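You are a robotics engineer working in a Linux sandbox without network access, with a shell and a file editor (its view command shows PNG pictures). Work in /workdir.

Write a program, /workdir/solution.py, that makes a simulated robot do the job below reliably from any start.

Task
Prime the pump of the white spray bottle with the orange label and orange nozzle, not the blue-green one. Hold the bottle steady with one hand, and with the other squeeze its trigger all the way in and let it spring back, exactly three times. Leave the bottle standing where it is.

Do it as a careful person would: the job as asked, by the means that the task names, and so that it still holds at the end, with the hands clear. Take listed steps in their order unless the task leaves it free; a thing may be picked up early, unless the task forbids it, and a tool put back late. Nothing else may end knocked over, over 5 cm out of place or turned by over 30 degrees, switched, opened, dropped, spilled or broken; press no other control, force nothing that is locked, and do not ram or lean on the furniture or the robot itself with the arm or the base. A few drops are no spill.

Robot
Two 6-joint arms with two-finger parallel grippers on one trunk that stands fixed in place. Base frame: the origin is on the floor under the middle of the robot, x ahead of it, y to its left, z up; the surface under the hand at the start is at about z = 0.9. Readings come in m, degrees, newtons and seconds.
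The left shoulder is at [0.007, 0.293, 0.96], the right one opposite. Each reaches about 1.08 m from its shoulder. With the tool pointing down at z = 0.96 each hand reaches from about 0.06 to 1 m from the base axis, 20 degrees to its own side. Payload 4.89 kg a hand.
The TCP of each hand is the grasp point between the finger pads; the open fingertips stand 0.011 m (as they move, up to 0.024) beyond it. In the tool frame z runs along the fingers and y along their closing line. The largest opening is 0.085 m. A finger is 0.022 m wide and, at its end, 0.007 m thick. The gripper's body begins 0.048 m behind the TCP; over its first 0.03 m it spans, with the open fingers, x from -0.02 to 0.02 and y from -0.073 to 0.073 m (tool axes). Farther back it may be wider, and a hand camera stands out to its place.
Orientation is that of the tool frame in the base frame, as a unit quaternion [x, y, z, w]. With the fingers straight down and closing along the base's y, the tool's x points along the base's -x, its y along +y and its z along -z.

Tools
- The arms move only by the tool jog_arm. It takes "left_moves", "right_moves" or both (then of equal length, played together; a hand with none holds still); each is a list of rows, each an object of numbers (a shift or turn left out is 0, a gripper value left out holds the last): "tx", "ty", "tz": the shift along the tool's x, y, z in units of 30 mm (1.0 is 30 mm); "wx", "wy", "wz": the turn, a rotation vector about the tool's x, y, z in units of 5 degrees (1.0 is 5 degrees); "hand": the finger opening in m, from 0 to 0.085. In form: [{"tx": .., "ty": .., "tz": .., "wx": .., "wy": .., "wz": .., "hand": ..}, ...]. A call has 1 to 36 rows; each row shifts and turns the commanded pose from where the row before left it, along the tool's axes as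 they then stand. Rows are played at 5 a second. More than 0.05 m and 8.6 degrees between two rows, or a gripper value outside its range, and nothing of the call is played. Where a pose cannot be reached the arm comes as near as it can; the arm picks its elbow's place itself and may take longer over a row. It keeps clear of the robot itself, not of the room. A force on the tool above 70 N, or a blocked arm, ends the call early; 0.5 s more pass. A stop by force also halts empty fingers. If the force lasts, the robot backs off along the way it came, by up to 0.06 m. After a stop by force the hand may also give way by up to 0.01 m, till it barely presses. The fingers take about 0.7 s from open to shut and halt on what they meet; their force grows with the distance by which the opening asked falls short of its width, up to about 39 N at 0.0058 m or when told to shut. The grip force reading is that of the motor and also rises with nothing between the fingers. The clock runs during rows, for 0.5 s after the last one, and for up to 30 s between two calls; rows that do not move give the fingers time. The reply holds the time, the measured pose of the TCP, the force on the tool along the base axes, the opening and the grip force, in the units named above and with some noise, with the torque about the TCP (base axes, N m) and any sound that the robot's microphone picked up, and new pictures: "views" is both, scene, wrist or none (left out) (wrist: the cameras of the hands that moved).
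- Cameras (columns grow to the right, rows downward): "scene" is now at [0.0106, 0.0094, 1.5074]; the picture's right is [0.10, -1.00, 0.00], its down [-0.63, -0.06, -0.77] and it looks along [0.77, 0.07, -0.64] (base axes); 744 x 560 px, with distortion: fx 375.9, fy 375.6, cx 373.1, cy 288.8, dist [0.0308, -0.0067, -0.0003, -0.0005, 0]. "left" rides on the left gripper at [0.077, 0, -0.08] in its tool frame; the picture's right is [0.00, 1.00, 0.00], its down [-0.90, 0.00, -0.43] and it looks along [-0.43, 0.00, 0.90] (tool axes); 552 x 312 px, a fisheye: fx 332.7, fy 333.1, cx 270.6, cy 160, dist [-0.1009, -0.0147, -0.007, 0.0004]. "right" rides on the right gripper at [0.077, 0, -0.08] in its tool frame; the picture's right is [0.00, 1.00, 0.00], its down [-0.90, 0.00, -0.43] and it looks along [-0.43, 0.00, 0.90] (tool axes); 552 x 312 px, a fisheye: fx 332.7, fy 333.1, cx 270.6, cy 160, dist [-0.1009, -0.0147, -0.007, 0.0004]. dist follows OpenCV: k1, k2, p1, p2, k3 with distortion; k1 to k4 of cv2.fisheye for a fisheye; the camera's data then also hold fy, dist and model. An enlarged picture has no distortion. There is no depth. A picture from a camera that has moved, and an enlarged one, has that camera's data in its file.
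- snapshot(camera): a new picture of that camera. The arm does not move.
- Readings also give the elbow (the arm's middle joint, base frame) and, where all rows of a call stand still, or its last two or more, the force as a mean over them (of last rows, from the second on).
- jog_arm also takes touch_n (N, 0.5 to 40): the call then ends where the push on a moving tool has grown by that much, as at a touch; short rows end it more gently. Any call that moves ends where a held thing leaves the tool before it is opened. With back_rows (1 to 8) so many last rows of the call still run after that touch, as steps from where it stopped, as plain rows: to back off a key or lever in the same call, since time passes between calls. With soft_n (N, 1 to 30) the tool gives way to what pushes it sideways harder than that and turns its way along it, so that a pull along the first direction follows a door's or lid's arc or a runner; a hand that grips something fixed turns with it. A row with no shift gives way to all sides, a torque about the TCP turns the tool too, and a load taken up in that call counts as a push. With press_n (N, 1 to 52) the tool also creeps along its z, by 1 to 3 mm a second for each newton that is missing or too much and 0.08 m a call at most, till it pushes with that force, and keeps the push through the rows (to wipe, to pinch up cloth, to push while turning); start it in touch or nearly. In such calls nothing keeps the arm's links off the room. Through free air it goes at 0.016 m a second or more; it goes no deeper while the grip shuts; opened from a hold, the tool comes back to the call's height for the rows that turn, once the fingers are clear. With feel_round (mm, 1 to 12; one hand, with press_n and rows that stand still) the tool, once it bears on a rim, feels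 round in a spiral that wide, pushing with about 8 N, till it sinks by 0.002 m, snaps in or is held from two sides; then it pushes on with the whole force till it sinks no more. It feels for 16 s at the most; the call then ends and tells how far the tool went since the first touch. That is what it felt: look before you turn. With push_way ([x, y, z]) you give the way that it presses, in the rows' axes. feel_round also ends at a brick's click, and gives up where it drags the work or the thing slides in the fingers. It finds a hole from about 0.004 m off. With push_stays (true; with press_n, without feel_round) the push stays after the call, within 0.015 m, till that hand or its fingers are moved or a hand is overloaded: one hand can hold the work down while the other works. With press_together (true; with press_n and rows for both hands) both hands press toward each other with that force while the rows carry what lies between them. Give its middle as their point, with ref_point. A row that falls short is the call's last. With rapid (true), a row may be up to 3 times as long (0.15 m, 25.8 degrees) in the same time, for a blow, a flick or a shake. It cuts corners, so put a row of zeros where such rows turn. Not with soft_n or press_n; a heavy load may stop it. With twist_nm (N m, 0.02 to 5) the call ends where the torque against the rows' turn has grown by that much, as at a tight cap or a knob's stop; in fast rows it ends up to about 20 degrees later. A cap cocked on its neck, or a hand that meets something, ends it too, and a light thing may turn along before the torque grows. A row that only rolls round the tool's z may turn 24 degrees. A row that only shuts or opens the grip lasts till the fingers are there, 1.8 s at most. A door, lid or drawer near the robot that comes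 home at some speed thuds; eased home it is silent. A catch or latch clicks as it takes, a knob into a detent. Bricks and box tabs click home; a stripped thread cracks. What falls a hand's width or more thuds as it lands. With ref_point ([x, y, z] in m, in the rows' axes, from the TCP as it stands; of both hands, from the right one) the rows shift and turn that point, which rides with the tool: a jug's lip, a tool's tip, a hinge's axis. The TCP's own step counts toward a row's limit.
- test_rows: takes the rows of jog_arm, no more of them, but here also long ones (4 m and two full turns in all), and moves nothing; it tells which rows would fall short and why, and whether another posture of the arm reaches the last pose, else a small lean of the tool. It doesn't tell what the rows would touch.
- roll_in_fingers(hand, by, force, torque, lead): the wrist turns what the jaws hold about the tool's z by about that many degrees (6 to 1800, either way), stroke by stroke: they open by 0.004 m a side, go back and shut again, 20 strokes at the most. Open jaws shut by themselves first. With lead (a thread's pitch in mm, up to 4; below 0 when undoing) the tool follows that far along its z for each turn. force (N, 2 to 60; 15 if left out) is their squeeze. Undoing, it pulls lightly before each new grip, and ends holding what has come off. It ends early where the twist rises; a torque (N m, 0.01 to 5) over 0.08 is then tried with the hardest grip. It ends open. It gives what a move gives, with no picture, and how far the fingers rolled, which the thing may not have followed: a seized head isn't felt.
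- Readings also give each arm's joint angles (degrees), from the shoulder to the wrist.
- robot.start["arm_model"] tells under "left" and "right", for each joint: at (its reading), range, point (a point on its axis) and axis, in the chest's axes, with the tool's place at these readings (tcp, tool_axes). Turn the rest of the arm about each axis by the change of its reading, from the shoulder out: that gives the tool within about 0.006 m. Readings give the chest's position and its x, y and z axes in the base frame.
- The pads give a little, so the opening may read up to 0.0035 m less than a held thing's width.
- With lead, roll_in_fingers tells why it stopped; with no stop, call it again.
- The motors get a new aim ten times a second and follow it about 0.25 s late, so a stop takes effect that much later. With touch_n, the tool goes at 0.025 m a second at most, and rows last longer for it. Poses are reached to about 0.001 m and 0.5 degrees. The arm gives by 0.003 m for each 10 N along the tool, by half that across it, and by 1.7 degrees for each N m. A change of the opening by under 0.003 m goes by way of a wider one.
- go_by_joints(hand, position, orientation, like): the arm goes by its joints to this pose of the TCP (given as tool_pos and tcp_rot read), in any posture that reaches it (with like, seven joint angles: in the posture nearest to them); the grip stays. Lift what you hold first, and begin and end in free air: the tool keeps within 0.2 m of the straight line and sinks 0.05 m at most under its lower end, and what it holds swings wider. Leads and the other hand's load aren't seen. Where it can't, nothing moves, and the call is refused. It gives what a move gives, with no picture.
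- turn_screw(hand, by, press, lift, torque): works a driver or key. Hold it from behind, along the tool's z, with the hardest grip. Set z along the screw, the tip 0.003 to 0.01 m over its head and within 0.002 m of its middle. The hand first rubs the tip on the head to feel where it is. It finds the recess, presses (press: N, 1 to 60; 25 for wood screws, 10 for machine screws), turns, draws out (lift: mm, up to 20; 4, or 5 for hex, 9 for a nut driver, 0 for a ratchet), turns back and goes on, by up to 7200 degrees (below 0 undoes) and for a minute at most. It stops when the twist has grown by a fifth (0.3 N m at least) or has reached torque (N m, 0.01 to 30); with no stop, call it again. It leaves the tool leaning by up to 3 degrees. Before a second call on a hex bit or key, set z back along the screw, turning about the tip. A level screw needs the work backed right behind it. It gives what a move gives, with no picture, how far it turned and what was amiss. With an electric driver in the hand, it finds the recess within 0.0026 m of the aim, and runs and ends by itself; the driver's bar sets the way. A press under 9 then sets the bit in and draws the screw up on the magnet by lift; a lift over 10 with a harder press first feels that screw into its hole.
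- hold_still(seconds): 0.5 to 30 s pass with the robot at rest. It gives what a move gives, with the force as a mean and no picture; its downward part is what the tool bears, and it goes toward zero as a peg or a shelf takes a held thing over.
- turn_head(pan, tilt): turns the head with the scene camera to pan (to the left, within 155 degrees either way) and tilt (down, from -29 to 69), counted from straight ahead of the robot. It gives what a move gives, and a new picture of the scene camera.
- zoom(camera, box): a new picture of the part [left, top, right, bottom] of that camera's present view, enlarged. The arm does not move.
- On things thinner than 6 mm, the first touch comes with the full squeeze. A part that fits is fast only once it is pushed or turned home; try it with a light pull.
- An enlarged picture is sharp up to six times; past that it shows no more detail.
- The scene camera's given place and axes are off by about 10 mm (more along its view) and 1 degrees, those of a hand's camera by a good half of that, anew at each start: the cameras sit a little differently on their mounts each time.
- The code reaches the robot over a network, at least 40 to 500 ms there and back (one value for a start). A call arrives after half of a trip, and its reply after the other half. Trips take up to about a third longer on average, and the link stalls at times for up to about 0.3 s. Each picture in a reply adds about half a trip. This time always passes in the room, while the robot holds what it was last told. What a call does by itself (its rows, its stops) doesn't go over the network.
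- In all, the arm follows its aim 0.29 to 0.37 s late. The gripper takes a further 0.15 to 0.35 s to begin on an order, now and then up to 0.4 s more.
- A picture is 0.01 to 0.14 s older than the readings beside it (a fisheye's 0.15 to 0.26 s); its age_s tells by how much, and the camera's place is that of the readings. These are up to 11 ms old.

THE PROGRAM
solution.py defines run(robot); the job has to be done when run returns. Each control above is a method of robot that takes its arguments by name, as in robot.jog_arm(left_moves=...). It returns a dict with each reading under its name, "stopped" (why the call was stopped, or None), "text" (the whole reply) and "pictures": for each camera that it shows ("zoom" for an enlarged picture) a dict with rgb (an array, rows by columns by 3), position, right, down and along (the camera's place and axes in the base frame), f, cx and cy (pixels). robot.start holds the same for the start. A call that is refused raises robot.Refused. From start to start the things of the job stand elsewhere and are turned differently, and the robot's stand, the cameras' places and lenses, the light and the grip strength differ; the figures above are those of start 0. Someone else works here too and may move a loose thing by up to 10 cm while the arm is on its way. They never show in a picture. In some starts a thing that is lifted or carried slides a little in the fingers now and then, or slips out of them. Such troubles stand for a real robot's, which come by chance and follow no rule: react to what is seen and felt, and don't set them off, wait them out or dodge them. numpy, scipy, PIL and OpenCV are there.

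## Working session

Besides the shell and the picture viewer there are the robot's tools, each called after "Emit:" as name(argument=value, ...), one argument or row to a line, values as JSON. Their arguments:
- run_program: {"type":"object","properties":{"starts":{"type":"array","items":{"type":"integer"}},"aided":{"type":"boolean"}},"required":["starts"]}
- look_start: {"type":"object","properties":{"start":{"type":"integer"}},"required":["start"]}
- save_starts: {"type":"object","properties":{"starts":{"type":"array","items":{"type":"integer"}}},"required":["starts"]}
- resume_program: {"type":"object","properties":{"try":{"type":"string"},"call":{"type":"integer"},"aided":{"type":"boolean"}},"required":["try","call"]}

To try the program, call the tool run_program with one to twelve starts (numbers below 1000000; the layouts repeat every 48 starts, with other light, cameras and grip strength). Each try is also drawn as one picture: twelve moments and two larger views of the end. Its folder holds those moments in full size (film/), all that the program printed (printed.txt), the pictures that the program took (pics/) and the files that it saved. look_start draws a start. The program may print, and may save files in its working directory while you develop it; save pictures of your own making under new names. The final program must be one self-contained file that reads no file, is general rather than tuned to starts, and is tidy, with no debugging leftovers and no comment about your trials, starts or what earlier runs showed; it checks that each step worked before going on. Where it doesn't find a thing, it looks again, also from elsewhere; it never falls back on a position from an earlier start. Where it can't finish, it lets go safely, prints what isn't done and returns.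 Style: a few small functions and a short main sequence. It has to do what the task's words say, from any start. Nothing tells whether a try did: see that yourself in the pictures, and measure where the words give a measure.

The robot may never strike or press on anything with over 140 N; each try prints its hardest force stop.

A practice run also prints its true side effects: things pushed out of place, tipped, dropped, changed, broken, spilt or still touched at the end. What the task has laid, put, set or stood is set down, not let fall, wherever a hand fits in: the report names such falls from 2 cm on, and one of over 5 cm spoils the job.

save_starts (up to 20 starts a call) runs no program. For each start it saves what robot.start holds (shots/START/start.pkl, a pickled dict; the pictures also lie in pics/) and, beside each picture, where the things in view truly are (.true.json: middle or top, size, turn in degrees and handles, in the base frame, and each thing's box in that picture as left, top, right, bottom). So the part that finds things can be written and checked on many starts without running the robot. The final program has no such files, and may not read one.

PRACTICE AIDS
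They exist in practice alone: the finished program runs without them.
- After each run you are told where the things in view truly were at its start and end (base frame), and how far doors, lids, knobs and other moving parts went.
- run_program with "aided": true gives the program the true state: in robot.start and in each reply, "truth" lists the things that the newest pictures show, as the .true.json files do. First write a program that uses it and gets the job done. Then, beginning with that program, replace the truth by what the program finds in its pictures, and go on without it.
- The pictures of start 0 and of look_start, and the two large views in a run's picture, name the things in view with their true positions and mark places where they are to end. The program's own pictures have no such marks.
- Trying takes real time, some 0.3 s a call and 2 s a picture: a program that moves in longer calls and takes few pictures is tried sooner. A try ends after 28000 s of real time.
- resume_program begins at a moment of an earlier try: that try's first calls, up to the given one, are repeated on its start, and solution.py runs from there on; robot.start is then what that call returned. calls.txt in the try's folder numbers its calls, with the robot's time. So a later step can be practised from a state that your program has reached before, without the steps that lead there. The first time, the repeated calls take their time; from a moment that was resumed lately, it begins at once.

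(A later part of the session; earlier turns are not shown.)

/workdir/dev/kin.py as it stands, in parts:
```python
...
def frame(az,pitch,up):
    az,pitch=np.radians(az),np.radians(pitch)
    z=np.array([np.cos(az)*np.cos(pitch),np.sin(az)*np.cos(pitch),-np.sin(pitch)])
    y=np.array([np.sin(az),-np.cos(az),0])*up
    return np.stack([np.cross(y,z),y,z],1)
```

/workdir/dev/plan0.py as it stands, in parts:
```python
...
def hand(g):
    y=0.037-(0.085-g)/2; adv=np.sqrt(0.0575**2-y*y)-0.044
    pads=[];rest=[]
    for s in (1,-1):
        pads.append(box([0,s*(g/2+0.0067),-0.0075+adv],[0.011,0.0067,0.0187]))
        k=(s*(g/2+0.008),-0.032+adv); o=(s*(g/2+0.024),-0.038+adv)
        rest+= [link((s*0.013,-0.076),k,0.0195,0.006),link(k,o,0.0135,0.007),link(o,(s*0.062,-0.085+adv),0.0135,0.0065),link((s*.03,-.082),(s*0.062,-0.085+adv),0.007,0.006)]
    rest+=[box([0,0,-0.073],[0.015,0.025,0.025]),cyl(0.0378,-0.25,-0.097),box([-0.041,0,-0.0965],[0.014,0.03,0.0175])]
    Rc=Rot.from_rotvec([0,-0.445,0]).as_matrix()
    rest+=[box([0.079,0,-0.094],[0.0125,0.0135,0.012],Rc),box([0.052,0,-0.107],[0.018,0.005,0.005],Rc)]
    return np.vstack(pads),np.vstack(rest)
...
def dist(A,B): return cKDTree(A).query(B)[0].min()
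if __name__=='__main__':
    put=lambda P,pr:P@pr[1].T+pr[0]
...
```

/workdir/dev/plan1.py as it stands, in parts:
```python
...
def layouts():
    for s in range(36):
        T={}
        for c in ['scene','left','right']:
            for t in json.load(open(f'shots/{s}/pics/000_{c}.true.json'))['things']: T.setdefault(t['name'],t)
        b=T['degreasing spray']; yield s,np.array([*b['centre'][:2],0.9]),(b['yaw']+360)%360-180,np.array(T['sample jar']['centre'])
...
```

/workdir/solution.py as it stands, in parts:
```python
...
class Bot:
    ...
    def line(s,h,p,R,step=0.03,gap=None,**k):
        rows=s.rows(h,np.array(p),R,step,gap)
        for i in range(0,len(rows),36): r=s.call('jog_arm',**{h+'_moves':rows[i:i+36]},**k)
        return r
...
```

View /workdir/dev/m1.png

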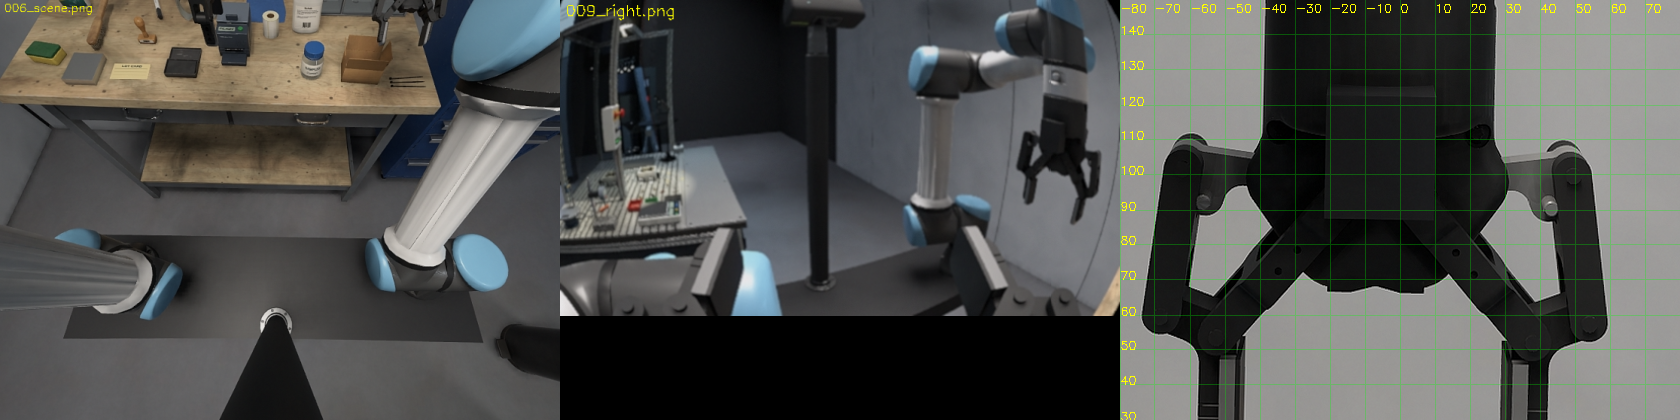

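```bash
cd /workdir; cat > dev/a_head.py <<'E'
"""Prime the orange spray bottle: one hand holds its body, the other squeezes its trigger three times.

A bottle pose is [x, y, z, heading]: the foot of its neck's axis and the way its nozzle points.
The bottle's own frame has x along the nozzle and z up. Lengths are in m, angles in radians.
"""
from collections import namedtuple
from itertools import product

import cv2
import numpy as np
from scipy.optimize import least_squares, minimize
from scipy.spatial.transform import Rotation

HANDS = ("left", "right")
STROKES = 3
UP = np.array([0.0, 0.0, 1.0])
BENCH = 0.9             # height of the work surface
CLUTTER = 0.1           # the arms stay this far above it, over the small things that stand on it
SHELVING = 1.0          # tall things may stand beyond this x
OPEN = 0.085            # finger opening
HOLD_HEIGHT = 0.155     # the bottle's waist
SQUEEZE_HEIGHT = 0.205  # the lower half of the trigger, opposite the collar
COLLAR_RADIUS = 0.016
LOOKOUT = 0.2           # distance from which the hands look at the bottle


class Trouble(Exception):
    """A step did not work."""


def turn_z(angle):
    return Rotation.from_euler("z", angle).as_matrix()


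def placed(points, bottle):
    """Points of the bottle's frame, in the base frame."""
    return np.asarray(points) @ turn_z(bottle[3]).T + bottle[:3]

E
cat > dev/b_plan.py <<'E'

# ---------------------------------------------------------------- planning

Grasp = namedtuple("Grasp", "hand job bearing pitch camera_up")  # bearing: counted from the nozzle
JOINTS = [0, 1, 3, 4, 5, 6]
HEAD_BALLS = np.array([[0.05, 0, 0.258, 0.012], [0.03, 0, 0.255, 0.017], [0.01, 0, 0.252, 0.018],
                       [-0.012, 0, 0.251, 0.018], [-0.032, 0, 0.237, 0.013], [0.04, 0, 0.228, 0.009]])


class Arm:
    """Kinematics of one arm, for many postures at once."""

    def __init__(self, start, hand):
        model, chest = start["arm_model"][hand], np.array(start["chest axes"])
        self.home, self.limits = np.radians(model["at"])[JOINTS], np.radians(model["range"])[JOINTS].T
        self.points = np.array(model["point"])[JOINTS] @ chest + start["chest position"]
        self.axes = np.array(model["axis"])[JOINTS] @ chest
        self.tcp = np.array(model["tcp"]) @ chest + start["chest position"]
        self.tool = (np.array(model["tool_axes"]) @ chest).T

    def forward(self, joints):
        """The tool's place and axes, and a point and the axis of each joint."""
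        turn, shift, points, axes = np.tile(np.eye(3), (len(joints), 1, 1)), 0, [], []
        for point, axis, angle in zip(self.points, self.axes, (joints - self.home).T):
            points.append(turn @ point + shift)
            axes.append(turn @ axis)
            turn = turn @ Rotation.from_rotvec(np.outer(angle, axis)).as_matrix()
            shift = points[-1] - turn @ point
        return turn @ self.tcp + shift, turn @ self.tool, np.stack(points, 1), np.stack(axes, 1)

    def inverse(self, places, tools, joints):
        """Joint angles for these tool poses, starting from `joints`, and which of them are sound."""
        for _ in range(40):
            place, tool, points, axes = self.forward(joints)
            twist = Rotation.from_matrix(tools @ tool.transpose(0, 2, 1)).as_rotvec()
            miss = np.hstack([places - place, 0.3 * twist])
            rates = np.concatenate([np.cross(axes, place[:, None] - points), 0.3 * axes], 2)
            step = np.linalg.solve(rates @ rates.transpose(0, 2, 1) + 1e-4 * np.eye(6), rates @ miss[..., None])[..., 0]
            joints = np.clip(joints + step / np.maximum(1, 3 * abs(step).max(1, keepdims=True)), *self.limits)
        bent = (joints[:, 2] > np.radians(10)) & (abs(joints[:, 4]) > np.radians(17))
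        return joints, bent & (np.linalg.norm(miss, axis=1) < 0.001)

    def balls(self, joints, gap):
        """Balls [x, y, z, radius] that cover the gripper, its camera and the arm."""
        place, tool, points, axes = self.forward(joints)
        out = 0.2 * (OPEN - gap)
        finger = [[gap / 2 + 0.007, out + 0.003, 0.011], [gap / 2 + 0.007, out - 0.014, 0.012],
                  [gap / 2 + 0.017, out - 0.036, 0.016], [gap / 4 + 0.042, out - 0.06, 0.015],
                  [0.061, out - 0.082, 0.015], [gap / 4 + 0.007, -0.056, 0.018], [0.018, -0.078, 0.021]]
        grip = np.array([[0, side * y, z, radius] for y, z, radius in finger for side in (1, -1)]
                        + [[0.079, 0, -0.094, 0.019], [0.05, 0, -0.107, 0.01], [-0.036, 0, -0.095, 0.025]]
                        + [[0, 0, z, 0.042] for z in np.arange(-0.125, -0.28, -0.03)])
        elbow, forearm, wrist = points[:, 2], points[:, 3], points[:, 4]
        knuckle = points[:, 5] + 0.1 * tool[:, :, 2] * -1
        chain = [elbow, forearm, wrist, knuckle]
        links = [a + (b - a) * t for a, b in zip(chain, chain[1:]) for t in np.arange(0, 1, 0.2)]
        centres = np.hstack([grip[:, :3] @ tool.transpose(0, 2, 1) + place[:, None], np.stack(links, 1)])
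        radii = np.r_[grip[:, 3], [0.052] * len(links)]
        return np.dstack([centres, np.tile(radii, (len(joints), 1))])


def clearance(some, others):
    """The narrowest gap between two sets of balls."""
    a, b = some[..., :, None, :], others[..., None, :, :]
    return (np.linalg.norm(a[..., :3] - b[..., :3], axis=-1) - a[..., 3] - b[..., 3]).min((-1, -2))


def grasp_pose(grasp, bottle, back=0.0):
    """The TCP's place and axes for a grasp, or `back` short of it; far back, it is high enough to see the head."""
    level = np.array([np.cos(grasp.bearing), np.sin(grasp.bearing), 0])
    across = np.cross(level, UP) * (1 if grasp.camera_up else -1)
    along = level * np.cos(grasp.pitch) - UP * np.sin(grasp.pitch)
    if grasp.job == "hold":
        place = HOLD_HEIGHT * UP - 0.005 * along
    else:
        forward = across * np.sign(across[0])
        place = SQUEEZE_HEIGHT * UP + forward * (0.0195 * forward[0] - 0.008) + level * (0.019 * level[0] - 0.004)
    place = place - back * level
    if back >= LOOKOUT:
        place[2] = 0.26
    return placed(place, bottle), turn_z(bottle[3]) @ np.column_stack([np.cross(across, along), across, along])


def postures(arm, grasps, bottle, back=0.0):
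    """Joint angles for grasps: the wrist hangs from the forearm with the camera up, stands on it otherwise."""
    places, tools = map(np.array, zip(*(grasp_pose(grasp, bottle, back) for grasp in grasps)))
    seeds = np.radians([[15, 35, 70, 10, -60, 0] if grasp.camera_up else [15, 45, 70, 180, 60, 0] for grasp in grasps])
    return arm.inverse(places, tools, seeds)


def options(arm, hand, job, bottle):
    """The grasps that this arm can make for a job, with their balls and what they cost."""
    if job == "hold":
        bearings, styles, gap = range(0, 360, 6), [(0, True), (6, True), (22, False)], 0.055
    else:
        bearings, styles, gap = [b + s for b in (90, 270) for s in range(-30, 31, 5)], [(0, True), (10, True), (20, False)], OPEN
    grasps = [Grasp(hand, job, np.radians(b), np.radians(pitch), up) for b, (pitch, up) in product(bearings, styles)
              if np.cos(np.radians(b) + bottle[3]) > -0.2]
    joints, sound = postures(arm, grasps, bottle)
    for back in (LOOKOUT / 2, LOOKOUT):
        sound &= postures(arm, grasps, bottle, back)[1]
    balls = arm.balls(joints, gap)
    over_bench = balls[..., 0] > 0.5
    sound &= np.where(over_bench, balls[..., 2] - balls[..., 3], 9).min(1) > bottle[2] + CLUTTER - 0.007
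    sound &= clearance(balls[:, 14:], np.c_[placed(HEAD_BALLS[:, :3], bottle), HEAD_BALLS[:, 3]]) > 0.006
    depth = (balls[..., 0] + balls[..., 3]).max(1)
    sound &= depth < max(SHELVING, bottle[0] + 0.08)
    bearing = np.array([grasp.bearing for grasp in grasps])
    slant = np.sin(bearing) / 0.6 if job == "hold" else np.cos(bearing) / 0.22
    cost = slant ** 2 + (0.4 / joints[:, 2]) ** 2 + (0.35 / joints[:, 4]) ** 2 + 60 * np.maximum(0, depth - SHELVING)
    return [(grasps[i], balls[i], cost[i]) for i in np.flatnonzero(sound)]


def make_plan(arms, bottle):
    """The cheapest pair of grasps (hold, squeeze) that leaves room between the two hands."""
    best, plan = np.inf, None
    for holder, squeezer in (HANDS, HANDS[::-1]):
        holds = options(arms[holder], holder, "hold", bottle)
        for (hold, hold_balls, hold_cost), (squeeze, balls, cost) in product(
                holds, options(arms[squeezer], squeezer, "squeeze", bottle)):
            if hold_cost + cost < best:
                room = clearance(hold_balls, balls)
                total = hold_cost + cost + (max(0, 0.022 - room) / 0.008) ** 2
                if room > 0.005 and total < best:
                    best, plan = total, (hold, squeeze)
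    if plan is None:
        raise Trouble("the two hands cannot both reach the bottle")
    return plan

E
cat > dev/t4.py <<'E'
import sys,time,pickle; sys.path.insert(0,'dev')
exec(open('dev/a_head.py').read()+open('dev/b_plan.py').read())
import plan0, plan1
s0=plan1.s0; arms={h:Arm(s0,h) for h in HANDS}
H50,S85,S50=plan0.hand(0.05),plan0.hand(0.085),plan0.hand(0.05)
def report(tag,bottle):
    t=time.time()
    try: hold,sq=make_plan(arms,bottle)
    except Trouble: print(tag,np.round(bottle[:2],3),round(np.degrees(bottle[3])),'NO PLAN'); return None
    put=lambda P,pr:np.vstack(P)@pr[1].T+pr[0]
    c=min(plan0.dist(put(H50,grasp_pose(hold,bottle)),put(S,grasp_pose(sq,bottle))) for S in (S85,S50))
    w=lambda a:int(round((np.degrees(a)+180)%360-180))
    d=lambda g:f"{g.hand[0]} az{w(g.bearing+bottle[3]):4d} b{w(g.bearing):4d} p{w(g.pitch):2d}{'F' if g.camera_up else 'N'} el{np.degrees(postures(arms[g.hand],[g],bottle)[0][0,2]):4.0f} j5{np.degrees(postures(arms[g.hand],[g],bottle)[0][0,4]):4.0f}"
    print(tag,np.round(bottle[:2],2),w(bottle[3]),'| hold',d(hold),'| sq',d(sq),'| clr %.0f'%(1000*c),'%.1fs'%(time.time()-t))
    return hold,sq
if __name__=='__main__':
    a=arms['left']; p,T,P,A=a.forward(a.home[None]); print(P,p)
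    for s,o,noz,j in plan1.layouts(): report(s,np.r_[o,np.radians(noz)])
E
python3 dev/t4.py
```

```text
[[[0.06  0.42  0.96 ]
  [0.007 0.293 0.96 ]
  [0.06  0.412 1.385]
  [0.42  0.261 1.427]
  [0.37  0.144 1.427]
  [0.463 0.106 1.327]]] [[0.463 0.106 1.185]]
0 [ 0.68 -0.05] -1 | hold r az  -1 b   0 p 0F el  96 j5-121 | sq l az -86 b -85 p20N el  87 j5  24 | clr 16 0.4s
1 [ 0.96 -0.12] -52 | hold l az -52 b   0 p22N el  30 j5  57 | sq r az  38 b  90 p20N el  63 j5  55 | clr 2 0.4s
2 [ 0.87 -0.14] 155 | hold l az -31 b 174 p 0F el  47 j5 -84 | sq r az  65 b -90 p20N el  77 j5  28 | clr 16 0.4s
3 [ 0.82 -0.17] -65 | hold l az -59 b   6 p 0F el  49 j5 -51 | sq r az  25 b  90 p20N el  99 j5  68 | clr 17 0.4s
4 [ 0.63 -0.15] 86 | hold r az  98 b  12 p 6F el  85 j5  19 | sq l az  -4 b -90 p20N el  86 j5 128 | clr 15 0.4s
5 [ 0.73 -0.06] -76 | hold l az -64 b  12 p 0F el  78 j5 -38 | sq r az  14 b  90 p10F el  86 j5 -95 | clr 15 0.4s
6 [ 0.85 -0.02] 122 | hold l az -58 b-180 p 0F el  58 j5 -40 | sq r az  32 b -90 p10F el  60 j5 -72 | clr 14 0.4s
7 [ 0.98 -0.13] -173 | hold r az  37 b-150 p 0F el  47 j5 -53 | sq l az -53 b 120 p20N el  14 j5  56 | clr 17 0.4s
8 [0.7  0.03] -153 | hold r az  33 b-174 p 0F el  94 j5 -79 | sq l az -63 b  90 p20N el 104 j5  38 | clr 16 0.4s
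9 [ 0.65 -0.  ] 169 | hold l az -17 b 174 p 0F el 101 j5-102 | sq r az  79 b -90 p20N el 104 j5  26 | clr 16 0.4s
10 [ 0.89 -0.04] 114 | hold l az -60 b-174 p 0F el  42 j5 -39 | sq r az  29 b -85 p 0F el  63 j5 -73 | clr 11 0.4s
11 [ 0.72 -0.08] -163 | hold r az  23 b-174 p 0F el 101 j5 -81 | sq l az -73 b  90 p20N el  88 j5  36 | clr 16 0.4s
12 [ 0.61 -0.1 ] 82 | hold r az  82 b   0 p22N el 115 j5  22 | sq l az  -8 b -90 p20N el  99 j5 122 | clr 2 0.5s
13 [0.71 0.1 ] 89 | hold r az  65 b -24 p 0F el  78 j5 -41 | sq l az  -6 b -95 p10F el  91 j5-103 | clr 15 0.5s
14 [ 0.83 -0.02] 30 | hold r az  30 b   0 p 0F el  78 j5 -74 | sq l az -60 b -90 p20N el  74 j5  42 | clr 18 0.4s
15 [ 0.85 -0.2 ] 135 | hold l az -51 b 174 p 0F el  37 j5 -63 | sq r az  45 b -90 p20N el  91 j5  43 | clr 16 0.4s
16 [ 0.84 -0.21] 53 | hold r az  41 b -12 p 0F el  84 j5 -40 | sq l az -37 b -90 p20N el  52 j5  82 | clr 16 0.4s
17 [ 0.75 -0.05] 155 | hold l az -31 b 174 p 0F el  84 j5 -81 | sq r az  65 b -90 p20N el  95 j5  34 | clr 16 0.4s
18 [ 0.75 -0.02] -148 | hold r az  38 b-174 p 0F el  91 j5 -65 | sq l az -58 b  90 p20N el  93 j5  47 | clr 16 0.4s
19 [0.66 0.11] -79 | hold l az -43 b  36 p 0F el 111 j5 -47 | sq r az  26 b 105 p 0F el  86 j5 -98 | clr 11 0.4s
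20 [ 0.995 -0.098] -88 NO PLAN
21 [ 0.67 -0.02] 109 | hold l az -59 b-168 p 0F el  95 j5 -41 | sq r az  29 b -80 p 0F el  99 j5 -82 | clr 11 0.4s
22 [ 0.79 -0.05] 61 | hold r az  55 b  -6 p 0F el  79 j5 -39 | sq l az -29 b -90 p20N el  85 j5  82 | clr 17 0.4s
23 [ 0.86 -0.04] 13 | hold r az  13 b   0 p 0F el  73 j5 -96 | sq l az -77 b -90 p20N el  56 j5  28 | clr 18 0.4s
24 [0.72 0.  ] -177 | hold r az   9 b-174 p 0F el  88 j5-110 | sq l az -87 b  90 p20N el  88 j5  21 | clr 16 0.4s
25 [ 0.73 -0.07] -13 | hold l az -13 b   0 p 0F el  79 j5-110 | sq r az  72 b  85 p20N el  94 j5  26 | clr 16 0.4s
26 [ 0.95 -0.11] 12 | hold r az  18 b   6 p 0F el  60 j5 -81 | sq l az -63 b -75 p20N el  17 j5  44 | clr 14 0.4s
27 [ 0.66 -0.05] -134 | hold r az  46 b-180 p 0F el 107 j5 -52 | sq l az -44 b  90 p10F el  87 j5 -68 | clr 14 0.4s
28 [ 0.94 -0.11] 133 | hold l az -41 b-174 p 0F el  22 j5 -67 | sq r az  48 b -85 p 0F el  46 j5 -42 | clr 11 0.4s
29 [ 0.74 -0.04] -119 | hold r az  55 b 174 p 0F el  89 j5 -40 | sq l az -34 b  85 p 0F el  83 j5 -78 | clr 11 0.5s
30 [ 0.88 -0.14] -53 | hold l az -47 b   6 p 0F el  39 j5 -63 | sq r az  37 b  90 p20N el  82 j5  55 | clr 17 0.4s
31 [0.76 0.02] -11 | hold l az -11 b   0 p 0F el  87 j5-104 | sq r az  79 b  90 p20N el  79 j5  26 | clr 18 0.4s
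32 [ 0.78 -0.07] -84 | hold l az -66 b  18 p 0F el  65 j5 -35 | sq r az  11 b  95 p10F el  78 j5 -96 | clr 15 0.3s
33 [0.73 0.02] -172 | hold r az  14 b-174 p 0F el  89 j5-104 | sq l az -82 b  90 p20N el  91 j5  23 | clr 16 0.4s
34 [ 0.77 -0.04] -59 | hold l az -53 b   6 p 0F el  78 j5 -49 | sq r az  31 b  90 p20N el  97 j5  73 | clr 17 0.3s
35 [0.65 0.04] 98 | hold r az  62 b -36 p 0F el  95 j5 -40 | sq l az  -7 b-105 p 0F el 100 j5-112 | clr 11 0.5s
```

```bash
cd /workdir; sed -i 's/box(\[-0.041,0,-0.0965\],\[0.014,0.03,0.0175\])/box([-0.041,0,-0.0965],[0.014,0.017,0.0175])/' dev/plan0.py
cat > dev/c_move.py <<'E'

# ---------------------------------------------------------------- moving

class Rig:
    """The robot and its latest readings."""

    def __init__(self, robot):
        self.robot, self.now = robot, dict(robot.start)
        self.arms = {hand: Arm(robot.start, hand) for hand in HANDS}

    def do(self, control, **arguments):
        try:
            reply = getattr(self.robot, control)(**arguments)
        except self.robot.Refused as refusal:
            raise Trouble(f"{control} was refused: {refusal}")
        self.now.update(reply)
        if reply.get("stopped"):
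            raise Trouble(f"{control} was stopped: {reply['stopped']}")
        return reply

    def pose(self, hand):
        return np.array(self.now[hand + "_tool_pos"]), Rotation.from_quat(self.now[hand + "_tcp_rot"]).as_matrix()

    def joints(self, hand):
        return np.radians(self.now[hand + "_joint angles"])[JOINTS]

    def gap(self, hand):
        return self.now[hand + "_finger_gap"]


def follow(rig, hand, poses, **guard):
    """Take the TCP through closely spaced poses, and check that it arrives."""
    rows = []
    for (here, axes), (there, new_axes) in zip([rig.pose(hand)] + poses, poses):
        turn = Rotation.from_matrix(axes.T @ new_axes).as_rotvec(degrees=True)
        rows.append(dict(zip(("tx", "ty", "tz", "wx", "wy", "wz"), np.r_[(there - here) @ axes / 0.03, turn / 5].tolist())))
    for first in range(0, len(rows), 36):
        rig.do("jog_arm", **{hand + "_moves": rows[first:first + 36]}, **guard)
    if np.linalg.norm(rig.pose(hand)[0] - poses[-1][0]) > 0.004:
        raise Trouble(f"the {hand} hand did not reach its place")


def glide(rig, hand, place, tool, step=0.02, **guard):
    """Move the TCP in a straight line."""
    here, axes = rig.pose(hand)
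    turn = Rotation.from_matrix(axes.T @ tool).as_rotvec()
    shares = np.linspace(0, 1, 2 + int(max(np.linalg.norm(place - here) / step, np.linalg.norm(turn) / 0.08)))[1:]
    follow(rig, hand, [(here + (place - here) * s, axes @ Rotation.from_rotvec(turn * s).as_matrix()) for s in shares], **guard)


def swing(rig, hand, joints):
    """Move the arm evenly by its joints to a posture with the wrist on the same side."""
    change = joints - rig.joints(hand)
    steps = 2 + int(abs(change) @ [1.0, 1.0, 0.8, 0.45, 0.45, 0.35] / 0.042)
    places, tools = rig.arms[hand].forward(np.linspace(rig.joints(hand), joints, steps)[1:])[:2]
    follow(rig, hand, list(zip(places, tools)))


def set_fingers(rig, hand, gaps):
    """Take the fingers through these openings and let them settle; returns the reply."""
    return rig.do("jog_arm", **{hand + "_moves": [{"hand": gap} for gap in gaps] + [{}] * 4})


def parking_posture(rig, hand, camera_up):
    """High up, back and to the side: clear of the bench and of the scene camera's view."""
    side = 1 if hand == "left" else -1
    tool = turn_z(-0.5 * side) @ Rotation.from_euler("y", 90 if camera_up else 150, degrees=True).as_matrix()
    tool = tool @ turn_z(np.pi) if camera_up else tool
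    seed = np.radians([[0, 0, 90, 0, -60, 0] if camera_up else [0, 0, 90, 120, 80, 0]])
    return rig.arms[hand].inverse(np.array([[0.5, 0.28 * side, 1.33]]), tool[None], seed)[0][0]


def park(rig, hand, camera_up=None):
    """Bring the hand to its parking place, and there turn its wrist over if asked."""
    is_up = rig.joints(hand)[4] < 0
    swing(rig, hand, parking_posture(rig, hand, is_up))
    if camera_up not in (None, is_up):
        joints = parking_posture(rig, hand, camera_up)
        place, tool = (value[0] for value in rig.arms[hand].forward(joints[None])[:2])
        rig.do("go_by_joints", hand=hand, position=place.tolist(), like=np.insert(np.degrees(joints), 2, 0).tolist(),
               orientation=Rotation.from_matrix(tool).as_quat().tolist())


def go_to_lookout(rig, grasp, bottle):
    if (rig.joints(grasp.hand)[4] < 0) != grasp.camera_up:
        park(rig, grasp.hand, grasp.camera_up)
    swing(rig, grasp.hand, postures(rig.arms[grasp.hand], [grasp], bottle, LOOKOUT)[0][0])

E
cat > dev/d_truth.py <<'E'
np.set_printoptions(precision=4,suppress=True,linewidth=160)
def true_bottle(s):
    T={t['name']:t for t in s['truth']}
    if 'degreasing spray' not in T: return None,T
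    b=T['degreasing spray']; az=np.radians(b['yaw']+180)
    return np.array([b['centre'][0]-0.003*np.cos(az),b['centre'][1]-0.003*np.sin(az),0.9,az]),T
def state(rig,tag,hold=None,sq=None):
    b,T=true_bottle(rig.now)
    s='%s t=%.1f '%(tag,rig.now['time_s'])
    if b is not None:
        t=T['degreasing spray']; s+=f"{t['centre']} yaw {t['yaw']} tilt {t['tilt']} trig {T.get('degreasing spray trigger',{}).get('now')}"
    for g in (hold,sq):
        if g: R=rig.pose(g.hand)[1]; s+=f" | {g.job} gap {rig.gap(g.hand)} grip {rig.now[g.hand+'_grasp_force']} F {np.round(R.T@rig.now[g.hand+'_wrist_force'],1)}"
    print(s,[l for l in rig.now['text'].split('\n') if 'heard' in l])
E
cat > dev/e6.py <<'E'
def run(robot):
    rig=Rig(robot); b,T=true_bottle(robot.start)
    for h in HANDS:
        p,R=rig.pose(h); glide(rig,h,np.r_[p[:2],1.3],R,step=0.04); park(rig,h); print(h,rig.pose(h),np.degrees(rig.joints(h)))
    hold,sq=make_plan(rig.arms,b); print(hold,sq)
    sq=sq._replace(pitch=np.radians(20),camera_up=False)
    for g in (hold,sq): go_to_lookout(rig,g,b)
    rig.do('snapshot',camera=sq.hand); state(rig,'lookout'); b,T=true_bottle(rig.now)
    glide(rig,hold.hand,*grasp_pose(hold,b,0.1)); glide(rig,hold.hand,*grasp_pose(hold,b),touch_n=5)
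    set_fingers(rig,hold.hand,[0.07,0.06,0.05,0.04,0.0]); state(rig,'held',hold,sq)
    out=np.sign(np.sin(sq.bearing-hold.bearing))
    for d in (0,15,25,35,42):
        g=sq._replace(bearing=np.round(sq.bearing/(np.pi/2))*np.pi/2+out*np.radians(d))
        b,T=true_bottle(rig.now)
        glide(rig,g.hand,*grasp_pose(g,b,0.1)); glide(rig,g.hand,*grasp_pose(g,b),touch_n=5)
        rig.do('snapshot',camera=sq.hand); state(rig,'in %d'%np.degrees(g.bearing),hold,sq)
        set_fingers(rig,g.hand,[0.07,0.063,0.056,0.049,0.042,0.03]); state(rig,'  squeezed',hold,sq)
        rig.do('snapshot',camera=sq.hand)
        set_fingers(rig,g.hand,[0.052,0.06,0.07,0.085]); state(rig,'  released',hold,sq)
        glide(rig,g.hand,*grasp_pose(g,b,0.1))
E
cat dev/a_head.py dev/b_plan.py dev/c_move.py dev/d_truth.py dev/e6.py > solution.py
```

```text
(no output)
```

Emit:
run_program(
  starts=[34,6],
  aided=true,
)

```text
start 34: the program ran to its end; ended at 142 s after 50 calls; force stops 0; side effects: degreaser is still touched; picture: runs/009_start34/film.png
truly, at the start (base frame, m): degreasing spray middle [0.771, -0.039, 1.035], turned 121.0 degrees; degreasing spray trigger middle [0.79, -0.071, 1.125], turned to -0.0 degrees (shut 0.0, open 20.0); jar lid middle [0.755, -0.16, 0.979], turned -90.0 degrees; sample jar middle [0.755, -0.16, 0.941], turned -90.0 degrees; print button middle [0.803, 0.09, 0.976], slid to -0.0 (shut 0.0, open 0.002); cardboard box middle [0.755, -0.335, 0.944], turned -95.0 degrees; ink pad middle [0.785, 0.3, 0.908], turned -90.0 degrees; label printer middle [0.835, 0.12, 0.937], turned -90.0 degrees; printer lid middle [0.883, 0.12, 0.98], turned to -0.0 degrees (shut 0.0, open 105.0); cable tie middle [0.695, -0.503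, 0.902], turned -90.0 degrees; cable tie middle [0.716, -0.503, 0.902], turned -87.0 degrees; cable tie middle [0.737, -0.503, 0.902], turned -84.0 degrees
truly, at the end (base frame, m): degreasing spray middle [0.773, -0.04, 1.035], turned 124.0 degrees; degreasing spray trigger middle [0.793, -0.07, 1.125], turned to -0.0 degrees (shut 0.0, open 20.0); jar lid middle [0.755, -0.16, 0.979], turned -90.0 degrees; print button middle [0.803, 0.09, 0.976], slid to -0.0 (shut 0.0, open 0.002); sample jar middle [0.755, -0.16, 0.941], turned -90.0 degrees; label roll middle [0.915, -0.01, 0.929], turned 180.0 degrees; printer lid middle [0.883, 0.12, 0.98], turned to -0.0 degrees (shut 0.0, open 105.0); label printer middle [0.835, 0.12, 0.937], turned -90.0 degrees; cardboard box middle [0.755, -0.335, 0.944], turned -95.0 degrees; right workbench drawer middle [0.803, -0.179, 0.778], slid to 0.0 (shut 0.0, open 0.415); ink pad middle [0.785, 0.3, 0.908], turned -90.0 degrees; shop rag middle [1.113, 0.016, 0.9]; cable tie middle [0.737, -0.503, 0.902], turned -84.0 degrees; cable tie middle [0.716, -0.503, 0.902], turned -87.0 degrees; cable tie middle [0.695, -0.503, 0.902], turned -90.0 degrees; top left fixings cabinet drawer middle [1.16, -0.231, 1.132], slid to 0.0 (shut 0.0, open 0.125)
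truly, parts that move: degreasing spray trigger turns from 0 (shut) to 20 (open) degrees: -0 at the start, -0 to 20 on the way, -0 at the end; print button slides from 0 (shut) to 2 (open) mm: -0 at the start, -0 to -0 on the way, -0 at the end; printer lid turns from 0 (shut) to 105 (open) degrees: -0 at the start, -0 to -0 on the way, -0 at the end; right workbench drawer slides from 0 (shut) to 415 (open) mm: 0 at the start, 0 to 0 on the way, 0 at the end; middle left fixings cabinet drawer slides from 0 (shut) to 125 (open) mm: 0 at the start, 0 to 0 on the way, 0 at the end; top left fixings cabinet drawer slides from 0 (shut) to 125 (open) mm: 0 at the start, 0 to 0 on the way, 0 at the end
rig -0.0 | hold gap 0.0433 grip 32.5 F [-0.2  1.5 -0.8] | squeeze gap 0.0853 grip 0.1 F [ 0.3  0.2 -0.3] []
  squeezed t=70.3 [0.773, -0.039, 1.035] yaw 122.0 tilt 1 trig 20.0 | hold gap 0.0433 grip 32.0 F [ 0.1 -4.4  2.2] | squeeze gap 0.0517 grip 32.5 F [ 0.8  1.6 -3.1] ['heard: click']
  released t=74.1 [0.772, -0.04, 1.035] yaw 122.0 tilt 0 trig -0.0 | hold gap 0.0427 grip 31.7 F [-0.9 -0.3  0.9] | squeeze gap 0.0852 grip 0.1 F [ 0.2 -0.2 -0.9] []
in 105 t=82.7 [0.772, -0.04, 1.035] yaw 123.0 tilt 0 trig -0.0 | hold gap 0.0427 grip 32.0 F [ 0.8 -1.2  0.7] | squeeze gap 0.0852 grip 0.0 F [ 0.8 -0.5 -0.4] []
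  squeezed t=87.0 [0.773, -0.039, 1.035] yaw 123.0 tilt 0 trig 20.0 | hold gap 0.0427 grip 31.8 F [ 0.4 -3.6  2.1] | squeeze gap 0.0505 grip 32.6 F [ 0.9  1.7 -2.5] ['heard: click']
  released t=90.6 [0.772, -0.04, 1.035] yaw 123.0 tilt 0 trig -0.0 | hold gap 0.0427 grip 30.6 F [0.4 0.3 0.9] | squeeze gap 0.0851 grip 0.0 F [-0.1 -0.1 -0.5] []
in 115 t=99.0 [0.772, -0.04, 1.035] yaw 123.0 tilt 0 trig -0.0 | hold gap 0.0427 grip 31.3 F [-0.6 -0.4  0.9] | squeeze gap 0.0851 grip 0.0 F [ 0.2 -0.4  0.1] []
  squeezed t=103.4 [0.773, -0.039, 1.035] yaw 123.0 tilt 0 trig 20.0 | hold gap 0.0427 grip 31.7 F [ 0.9 -3.5 -0.8] | squeeze gap 0.0494 grip 32.5 F [ 1.3  2.3 -2. ] ['heard: click']
  released t=108.0 [0.772, -0.04, 1.035] yaw 123.0 tilt 0 trig -0.0 | hold gap 0.0427 grip 30.8 F [ 0.7 -1.5  0.8] | squeeze gap 0.0845 grip 0.0 F [-0.3  0.1  0.3] []
in 125 t=116.0 [0.772, -0.04, 1.035] yaw 123.0 tilt 0 trig -0.0 | hold gap 0.0427 grip 31.8 F [ 0.2 -0.3  0.9] | squeeze gap 0.0845 grip 0.1 F [ 0.1 -0.   0.3] []
  squeezed t=120.2 [0.771, -0.039, 1.035] yaw 122.0 tilt 1 trig 20.0 | hold gap 0.0427 grip 30.9 F [ 2.3  0.7 -2.5] | squeeze gap 0.049 grip 33.5 F [ 0.  -1.8 -1.3] ['heard: click']
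  released t=123.8 [0.773, -0.04, 1.035] yaw 123.0 tilt 0 trig -0.0 | hold gap 0.0427 grip 30.5 F [ 0.8 -1.2  1.4] | squeeze gap 0.0855 grip 0.1 F [-0.1  0.4 -0.7] []
in 132 t=131.9 [0.773, -0.04, 1.035] yaw 123.0 tilt 0 trig -0.0 | hold gap 0.0427 grip 30.1 F [ 1.3 -0.6  2. ] | squeeze gap 0.0855 grip 0.1 F [ 0.6  0.7 -0.1] []
  squeezed t=136.4 [0.771, -0.039, 1.035] yaw 123.0 tilt 1 trig 20.0 | hold gap 0.0427 grip 30.6 F [ 3.5  0.3 -3.2] | squeeze gap 0.0449 grip 29.7 F [ 0.9 -0.5 -1.5] ['heard: click']
  released t=140.0 [0.773, -0.04, 1.035] yaw 124.0 tilt 0 trig -0.0 | hold gap 0.0425 grip 30.8 F [ 2.1 -1.3  1.6] | squeeze gap 0.0849 grip 0.0 F [ 0.2 -0.1 -0.8] []

start 6: the program crashed; ended at 101 s after 34 calls; force stops 0; side effects: degreaser is still touched; degreaser trigger is still touched; picture: runs/009_start6/film.png
truly, at the start (base frame, m): degreasing spray middle [0.851, -0.023, 1.035], turned -58.0 degrees; degreasing spray trigger middle [0.831, 0.008, 1.125], turned to -0.0 degrees (shut 0.0, open 20.0); jar lid middle [0.805, -0.16, 0.979], turned -90.0 degrees; ink pad middle [0.835, 0.3, 0.908], turned -90.0 degrees; sample jar middle [0.805, -0.16, 0.941], turned -90.0 degrees; print button middle [0.853, 0.09, 0.976], slid to -0.0 (shut 0.0, open 0.002); cardboard box middle [0.805, -0.335, 0.944], turned -95.0 degrees; label printer middle [0.885, 0.12, 0.937], turned -90.0 degrees; lot card middle [0.785, 0.48, 0.9], turned -88.0 degrees
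truly, at the end (base frame, m): degreasing spray middle [0.852, -0.021, 1.035], turned -60.0 degrees; degreasing spray trigger middle [0.836, 0.012, 1.125], turned to -0.0 degrees (shut 0.0, open 20.0); print button middle [0.853, 0.09, 0.976], slid to -0.0 (shut 0.0, open 0.002); jar lid middle [0.805, -0.16, 0.979], turned -90.0 degrees; label roll middle [0.965, -0.01, 0.929], turned 180.0 degrees; printer lid middle [0.933, 0.12, 0.98], turned to -0.0 degrees (shut 0.0, open 105.0); label printer middle [0.885, 0.12, 0.937], turned -90.0 degrees; sample jar middle [0.805, -0.16, 0.941], turned -90.0 degrees; right workbench drawer middle [0.853, -0.179, 0.778], slid to 0.0 (shut 0.0, open 0.415); cardboard box middle [0.805, -0.335, 0.944], turned -95.0 degrees; shop rag middle [1.163, 0.016, 0.9]; ink pad middle [0.835, 0.3, 0.908], turned -90.0 degrees; safety goggles middle [1.145, 0.28, 0.937], turned -90.0 degrees; middle left fixings cabinet drawer middle [1.21, -0.231, 1.035], slid to 0.0 (shut 0.0, open 0.125); top left fixings cabinet drawer middle [1.21, -0.231, 1.132], slid to 0.0 (shut 0.0, open 0.125); bottom left fixings cabinet drawer middle [1.21, -0.231, 0.938], slid to 0.0 (shut 0.0, open 0.125)
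truly, parts that move: degreasing spray trigger turns from 0 (shut) to 20 (open) degrees: -0 at the start, -0 to 20 on the way, -0 at the end; print button slides from 0 (shut) to 2 (open) mm: -0 at the start, -0 to -0 on the way, -0 at the end; printer lid turns from 0 (shut) to 105 (open) degrees: -0 at the start, -0 to -0 on the way, -0 at the end; right workbench drawer slides from 0 (shut) to 415 (open) mm: 0 at the start, 0 to 0 on the way, 0 at the end; middle left fixings cabinet drawer slides from 0 (shut) to 125 (open) mm: 0 at the start, 0 to 0 on the way, 0 at the end; top left fixings cabinet drawer slides from 0 (shut) to 125 (open) mm: 0 at the start, 0 to 0 on the way, 0 at the end; bottom left fixings cabinet drawer slides from 0 (shut) to 125 (open) mm: 0 at the start, 0 to 0 on the way, 0 at the end
64(0.0), camera_up=True) Grasp(hand='right', job='squeeze', bearing=np.float64(4.71238898038469), pitch=np.float64(0.3490658503988659), camera_up=False)
lookout t=49.7 [0.851, -0.023, 1.035] yaw -58.0 tilt 0 trig -0.0 []
held t=59.9 [0.851, -0.023, 1.035] yaw -58.0 tilt 0 trig -0.0 | hold gap 0.0429 grip 28.3 F [-0.1  1.6 -1.5] | squeeze gap 0.0855 grip 0.1 F [ 0.  -0.1 -0. ] []
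in 270 t=66.7 [0.851, -0.023, 1.035] yaw -58.0 tilt 0 trig -0.0 | hold gap 0.0429 grip 28.3 F [0.2 1.2 0.3] | squeeze gap 0.0855 grip 0.1 F [-0.1  0.3  0.2] []
  squeezed t=70.6 [0.852, -0.023, 1.035] yaw -58.0 tilt 0 trig 20.0 | hold gap 0.0429 grip 28.2 F [ 2.8 -5.  -1.2] | squeeze gap 0.0507 grip 27.7 F [ 1.1 -1.4 -4.1] ['heard: click']
  released t=74.0 [0.851, -0.023, 1.035] yaw -58.0 tilt 0 trig -0.0 | hold gap 0.0429 grip 26.9 F [ 1.6  0.5 -1.2] | squeeze gap 0.0847 grip 0.0 F [-0.4  0.1  0.5] []
in 285 t=82.1 [0.851, -0.023, 1.035] yaw -58.0 tilt 0 trig -0.0 | hold gap 0.0429 grip 27.5 F [ 2.2  0.5 -1.5] | squeeze gap 0.0847 grip 0.0 F [ 0.4 -1.3 -0.7] []
  squeezed t=86.4 [0.852, -0.021, 1.035] yaw -60.0 tilt 1 trig 20.0 | hold gap 0.0423 grip 27.4 F [ 4.3 -5.  -2.6] | squeeze gap 0.0508 grip 28.1 F [ 0.9 -2.1 -5. ] ['heard: click']
  released t=90.6 [0.851, -0.023, 1.035] yaw -59.0 tilt 0 trig -0.0 | hold gap 0.0423 grip 27.1 F [ 2.3  1.3 -1.8] | squeeze gap 0.0852 grip 0.1 F [-0.1  0.7 -0.4] []
in 295 t=98.5 [0.851, -0.022, 1.035] yaw -59.0 tilt 0 trig -0.0 | hold gap 0.0423 grip 27.1 F [ 2.6 -1.4 -2.2] | squeeze gap 0.0852 grip 0.3 F [ 0.5 -1.7 -2.2] []
Traceback (most recent call last):
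  File "solution.py", line 286, in run
    set_fingers(rig,g.hand,[0.07,0.063,0.056,0.049,0.042,0.03]); state(rig,'  squeezed',hold,sq)
    ~~~~~~~~~~~^^^^^^^^^^^^^^^^^^^^^^^^^^^^^^^^^^^^^^^^^^^^^^^^
  File "solution.py", line 228, in set_fingers
    return rig.do("jog_arm", **{hand + "_moves": [{"hand": gap} for gap in gaps] + [{}] * 4})
           ~~~~~~^^^^^^^^^^^^^^^^^^^^^^^^^^^^^^^^^^^^^^^^^^^^^^^^^^^^^^^^^^^^^^^^^^^^^^^^^^^^
  File "solution.py", line 185, in do
    raise Trouble(f"{control} was stopped: {reply['stopped']}")
<run_path>.Trouble: jog_arm was stopped: stopped in row 2 (right hand): the held thing left the tool; the commanded pose is now the measured one
```

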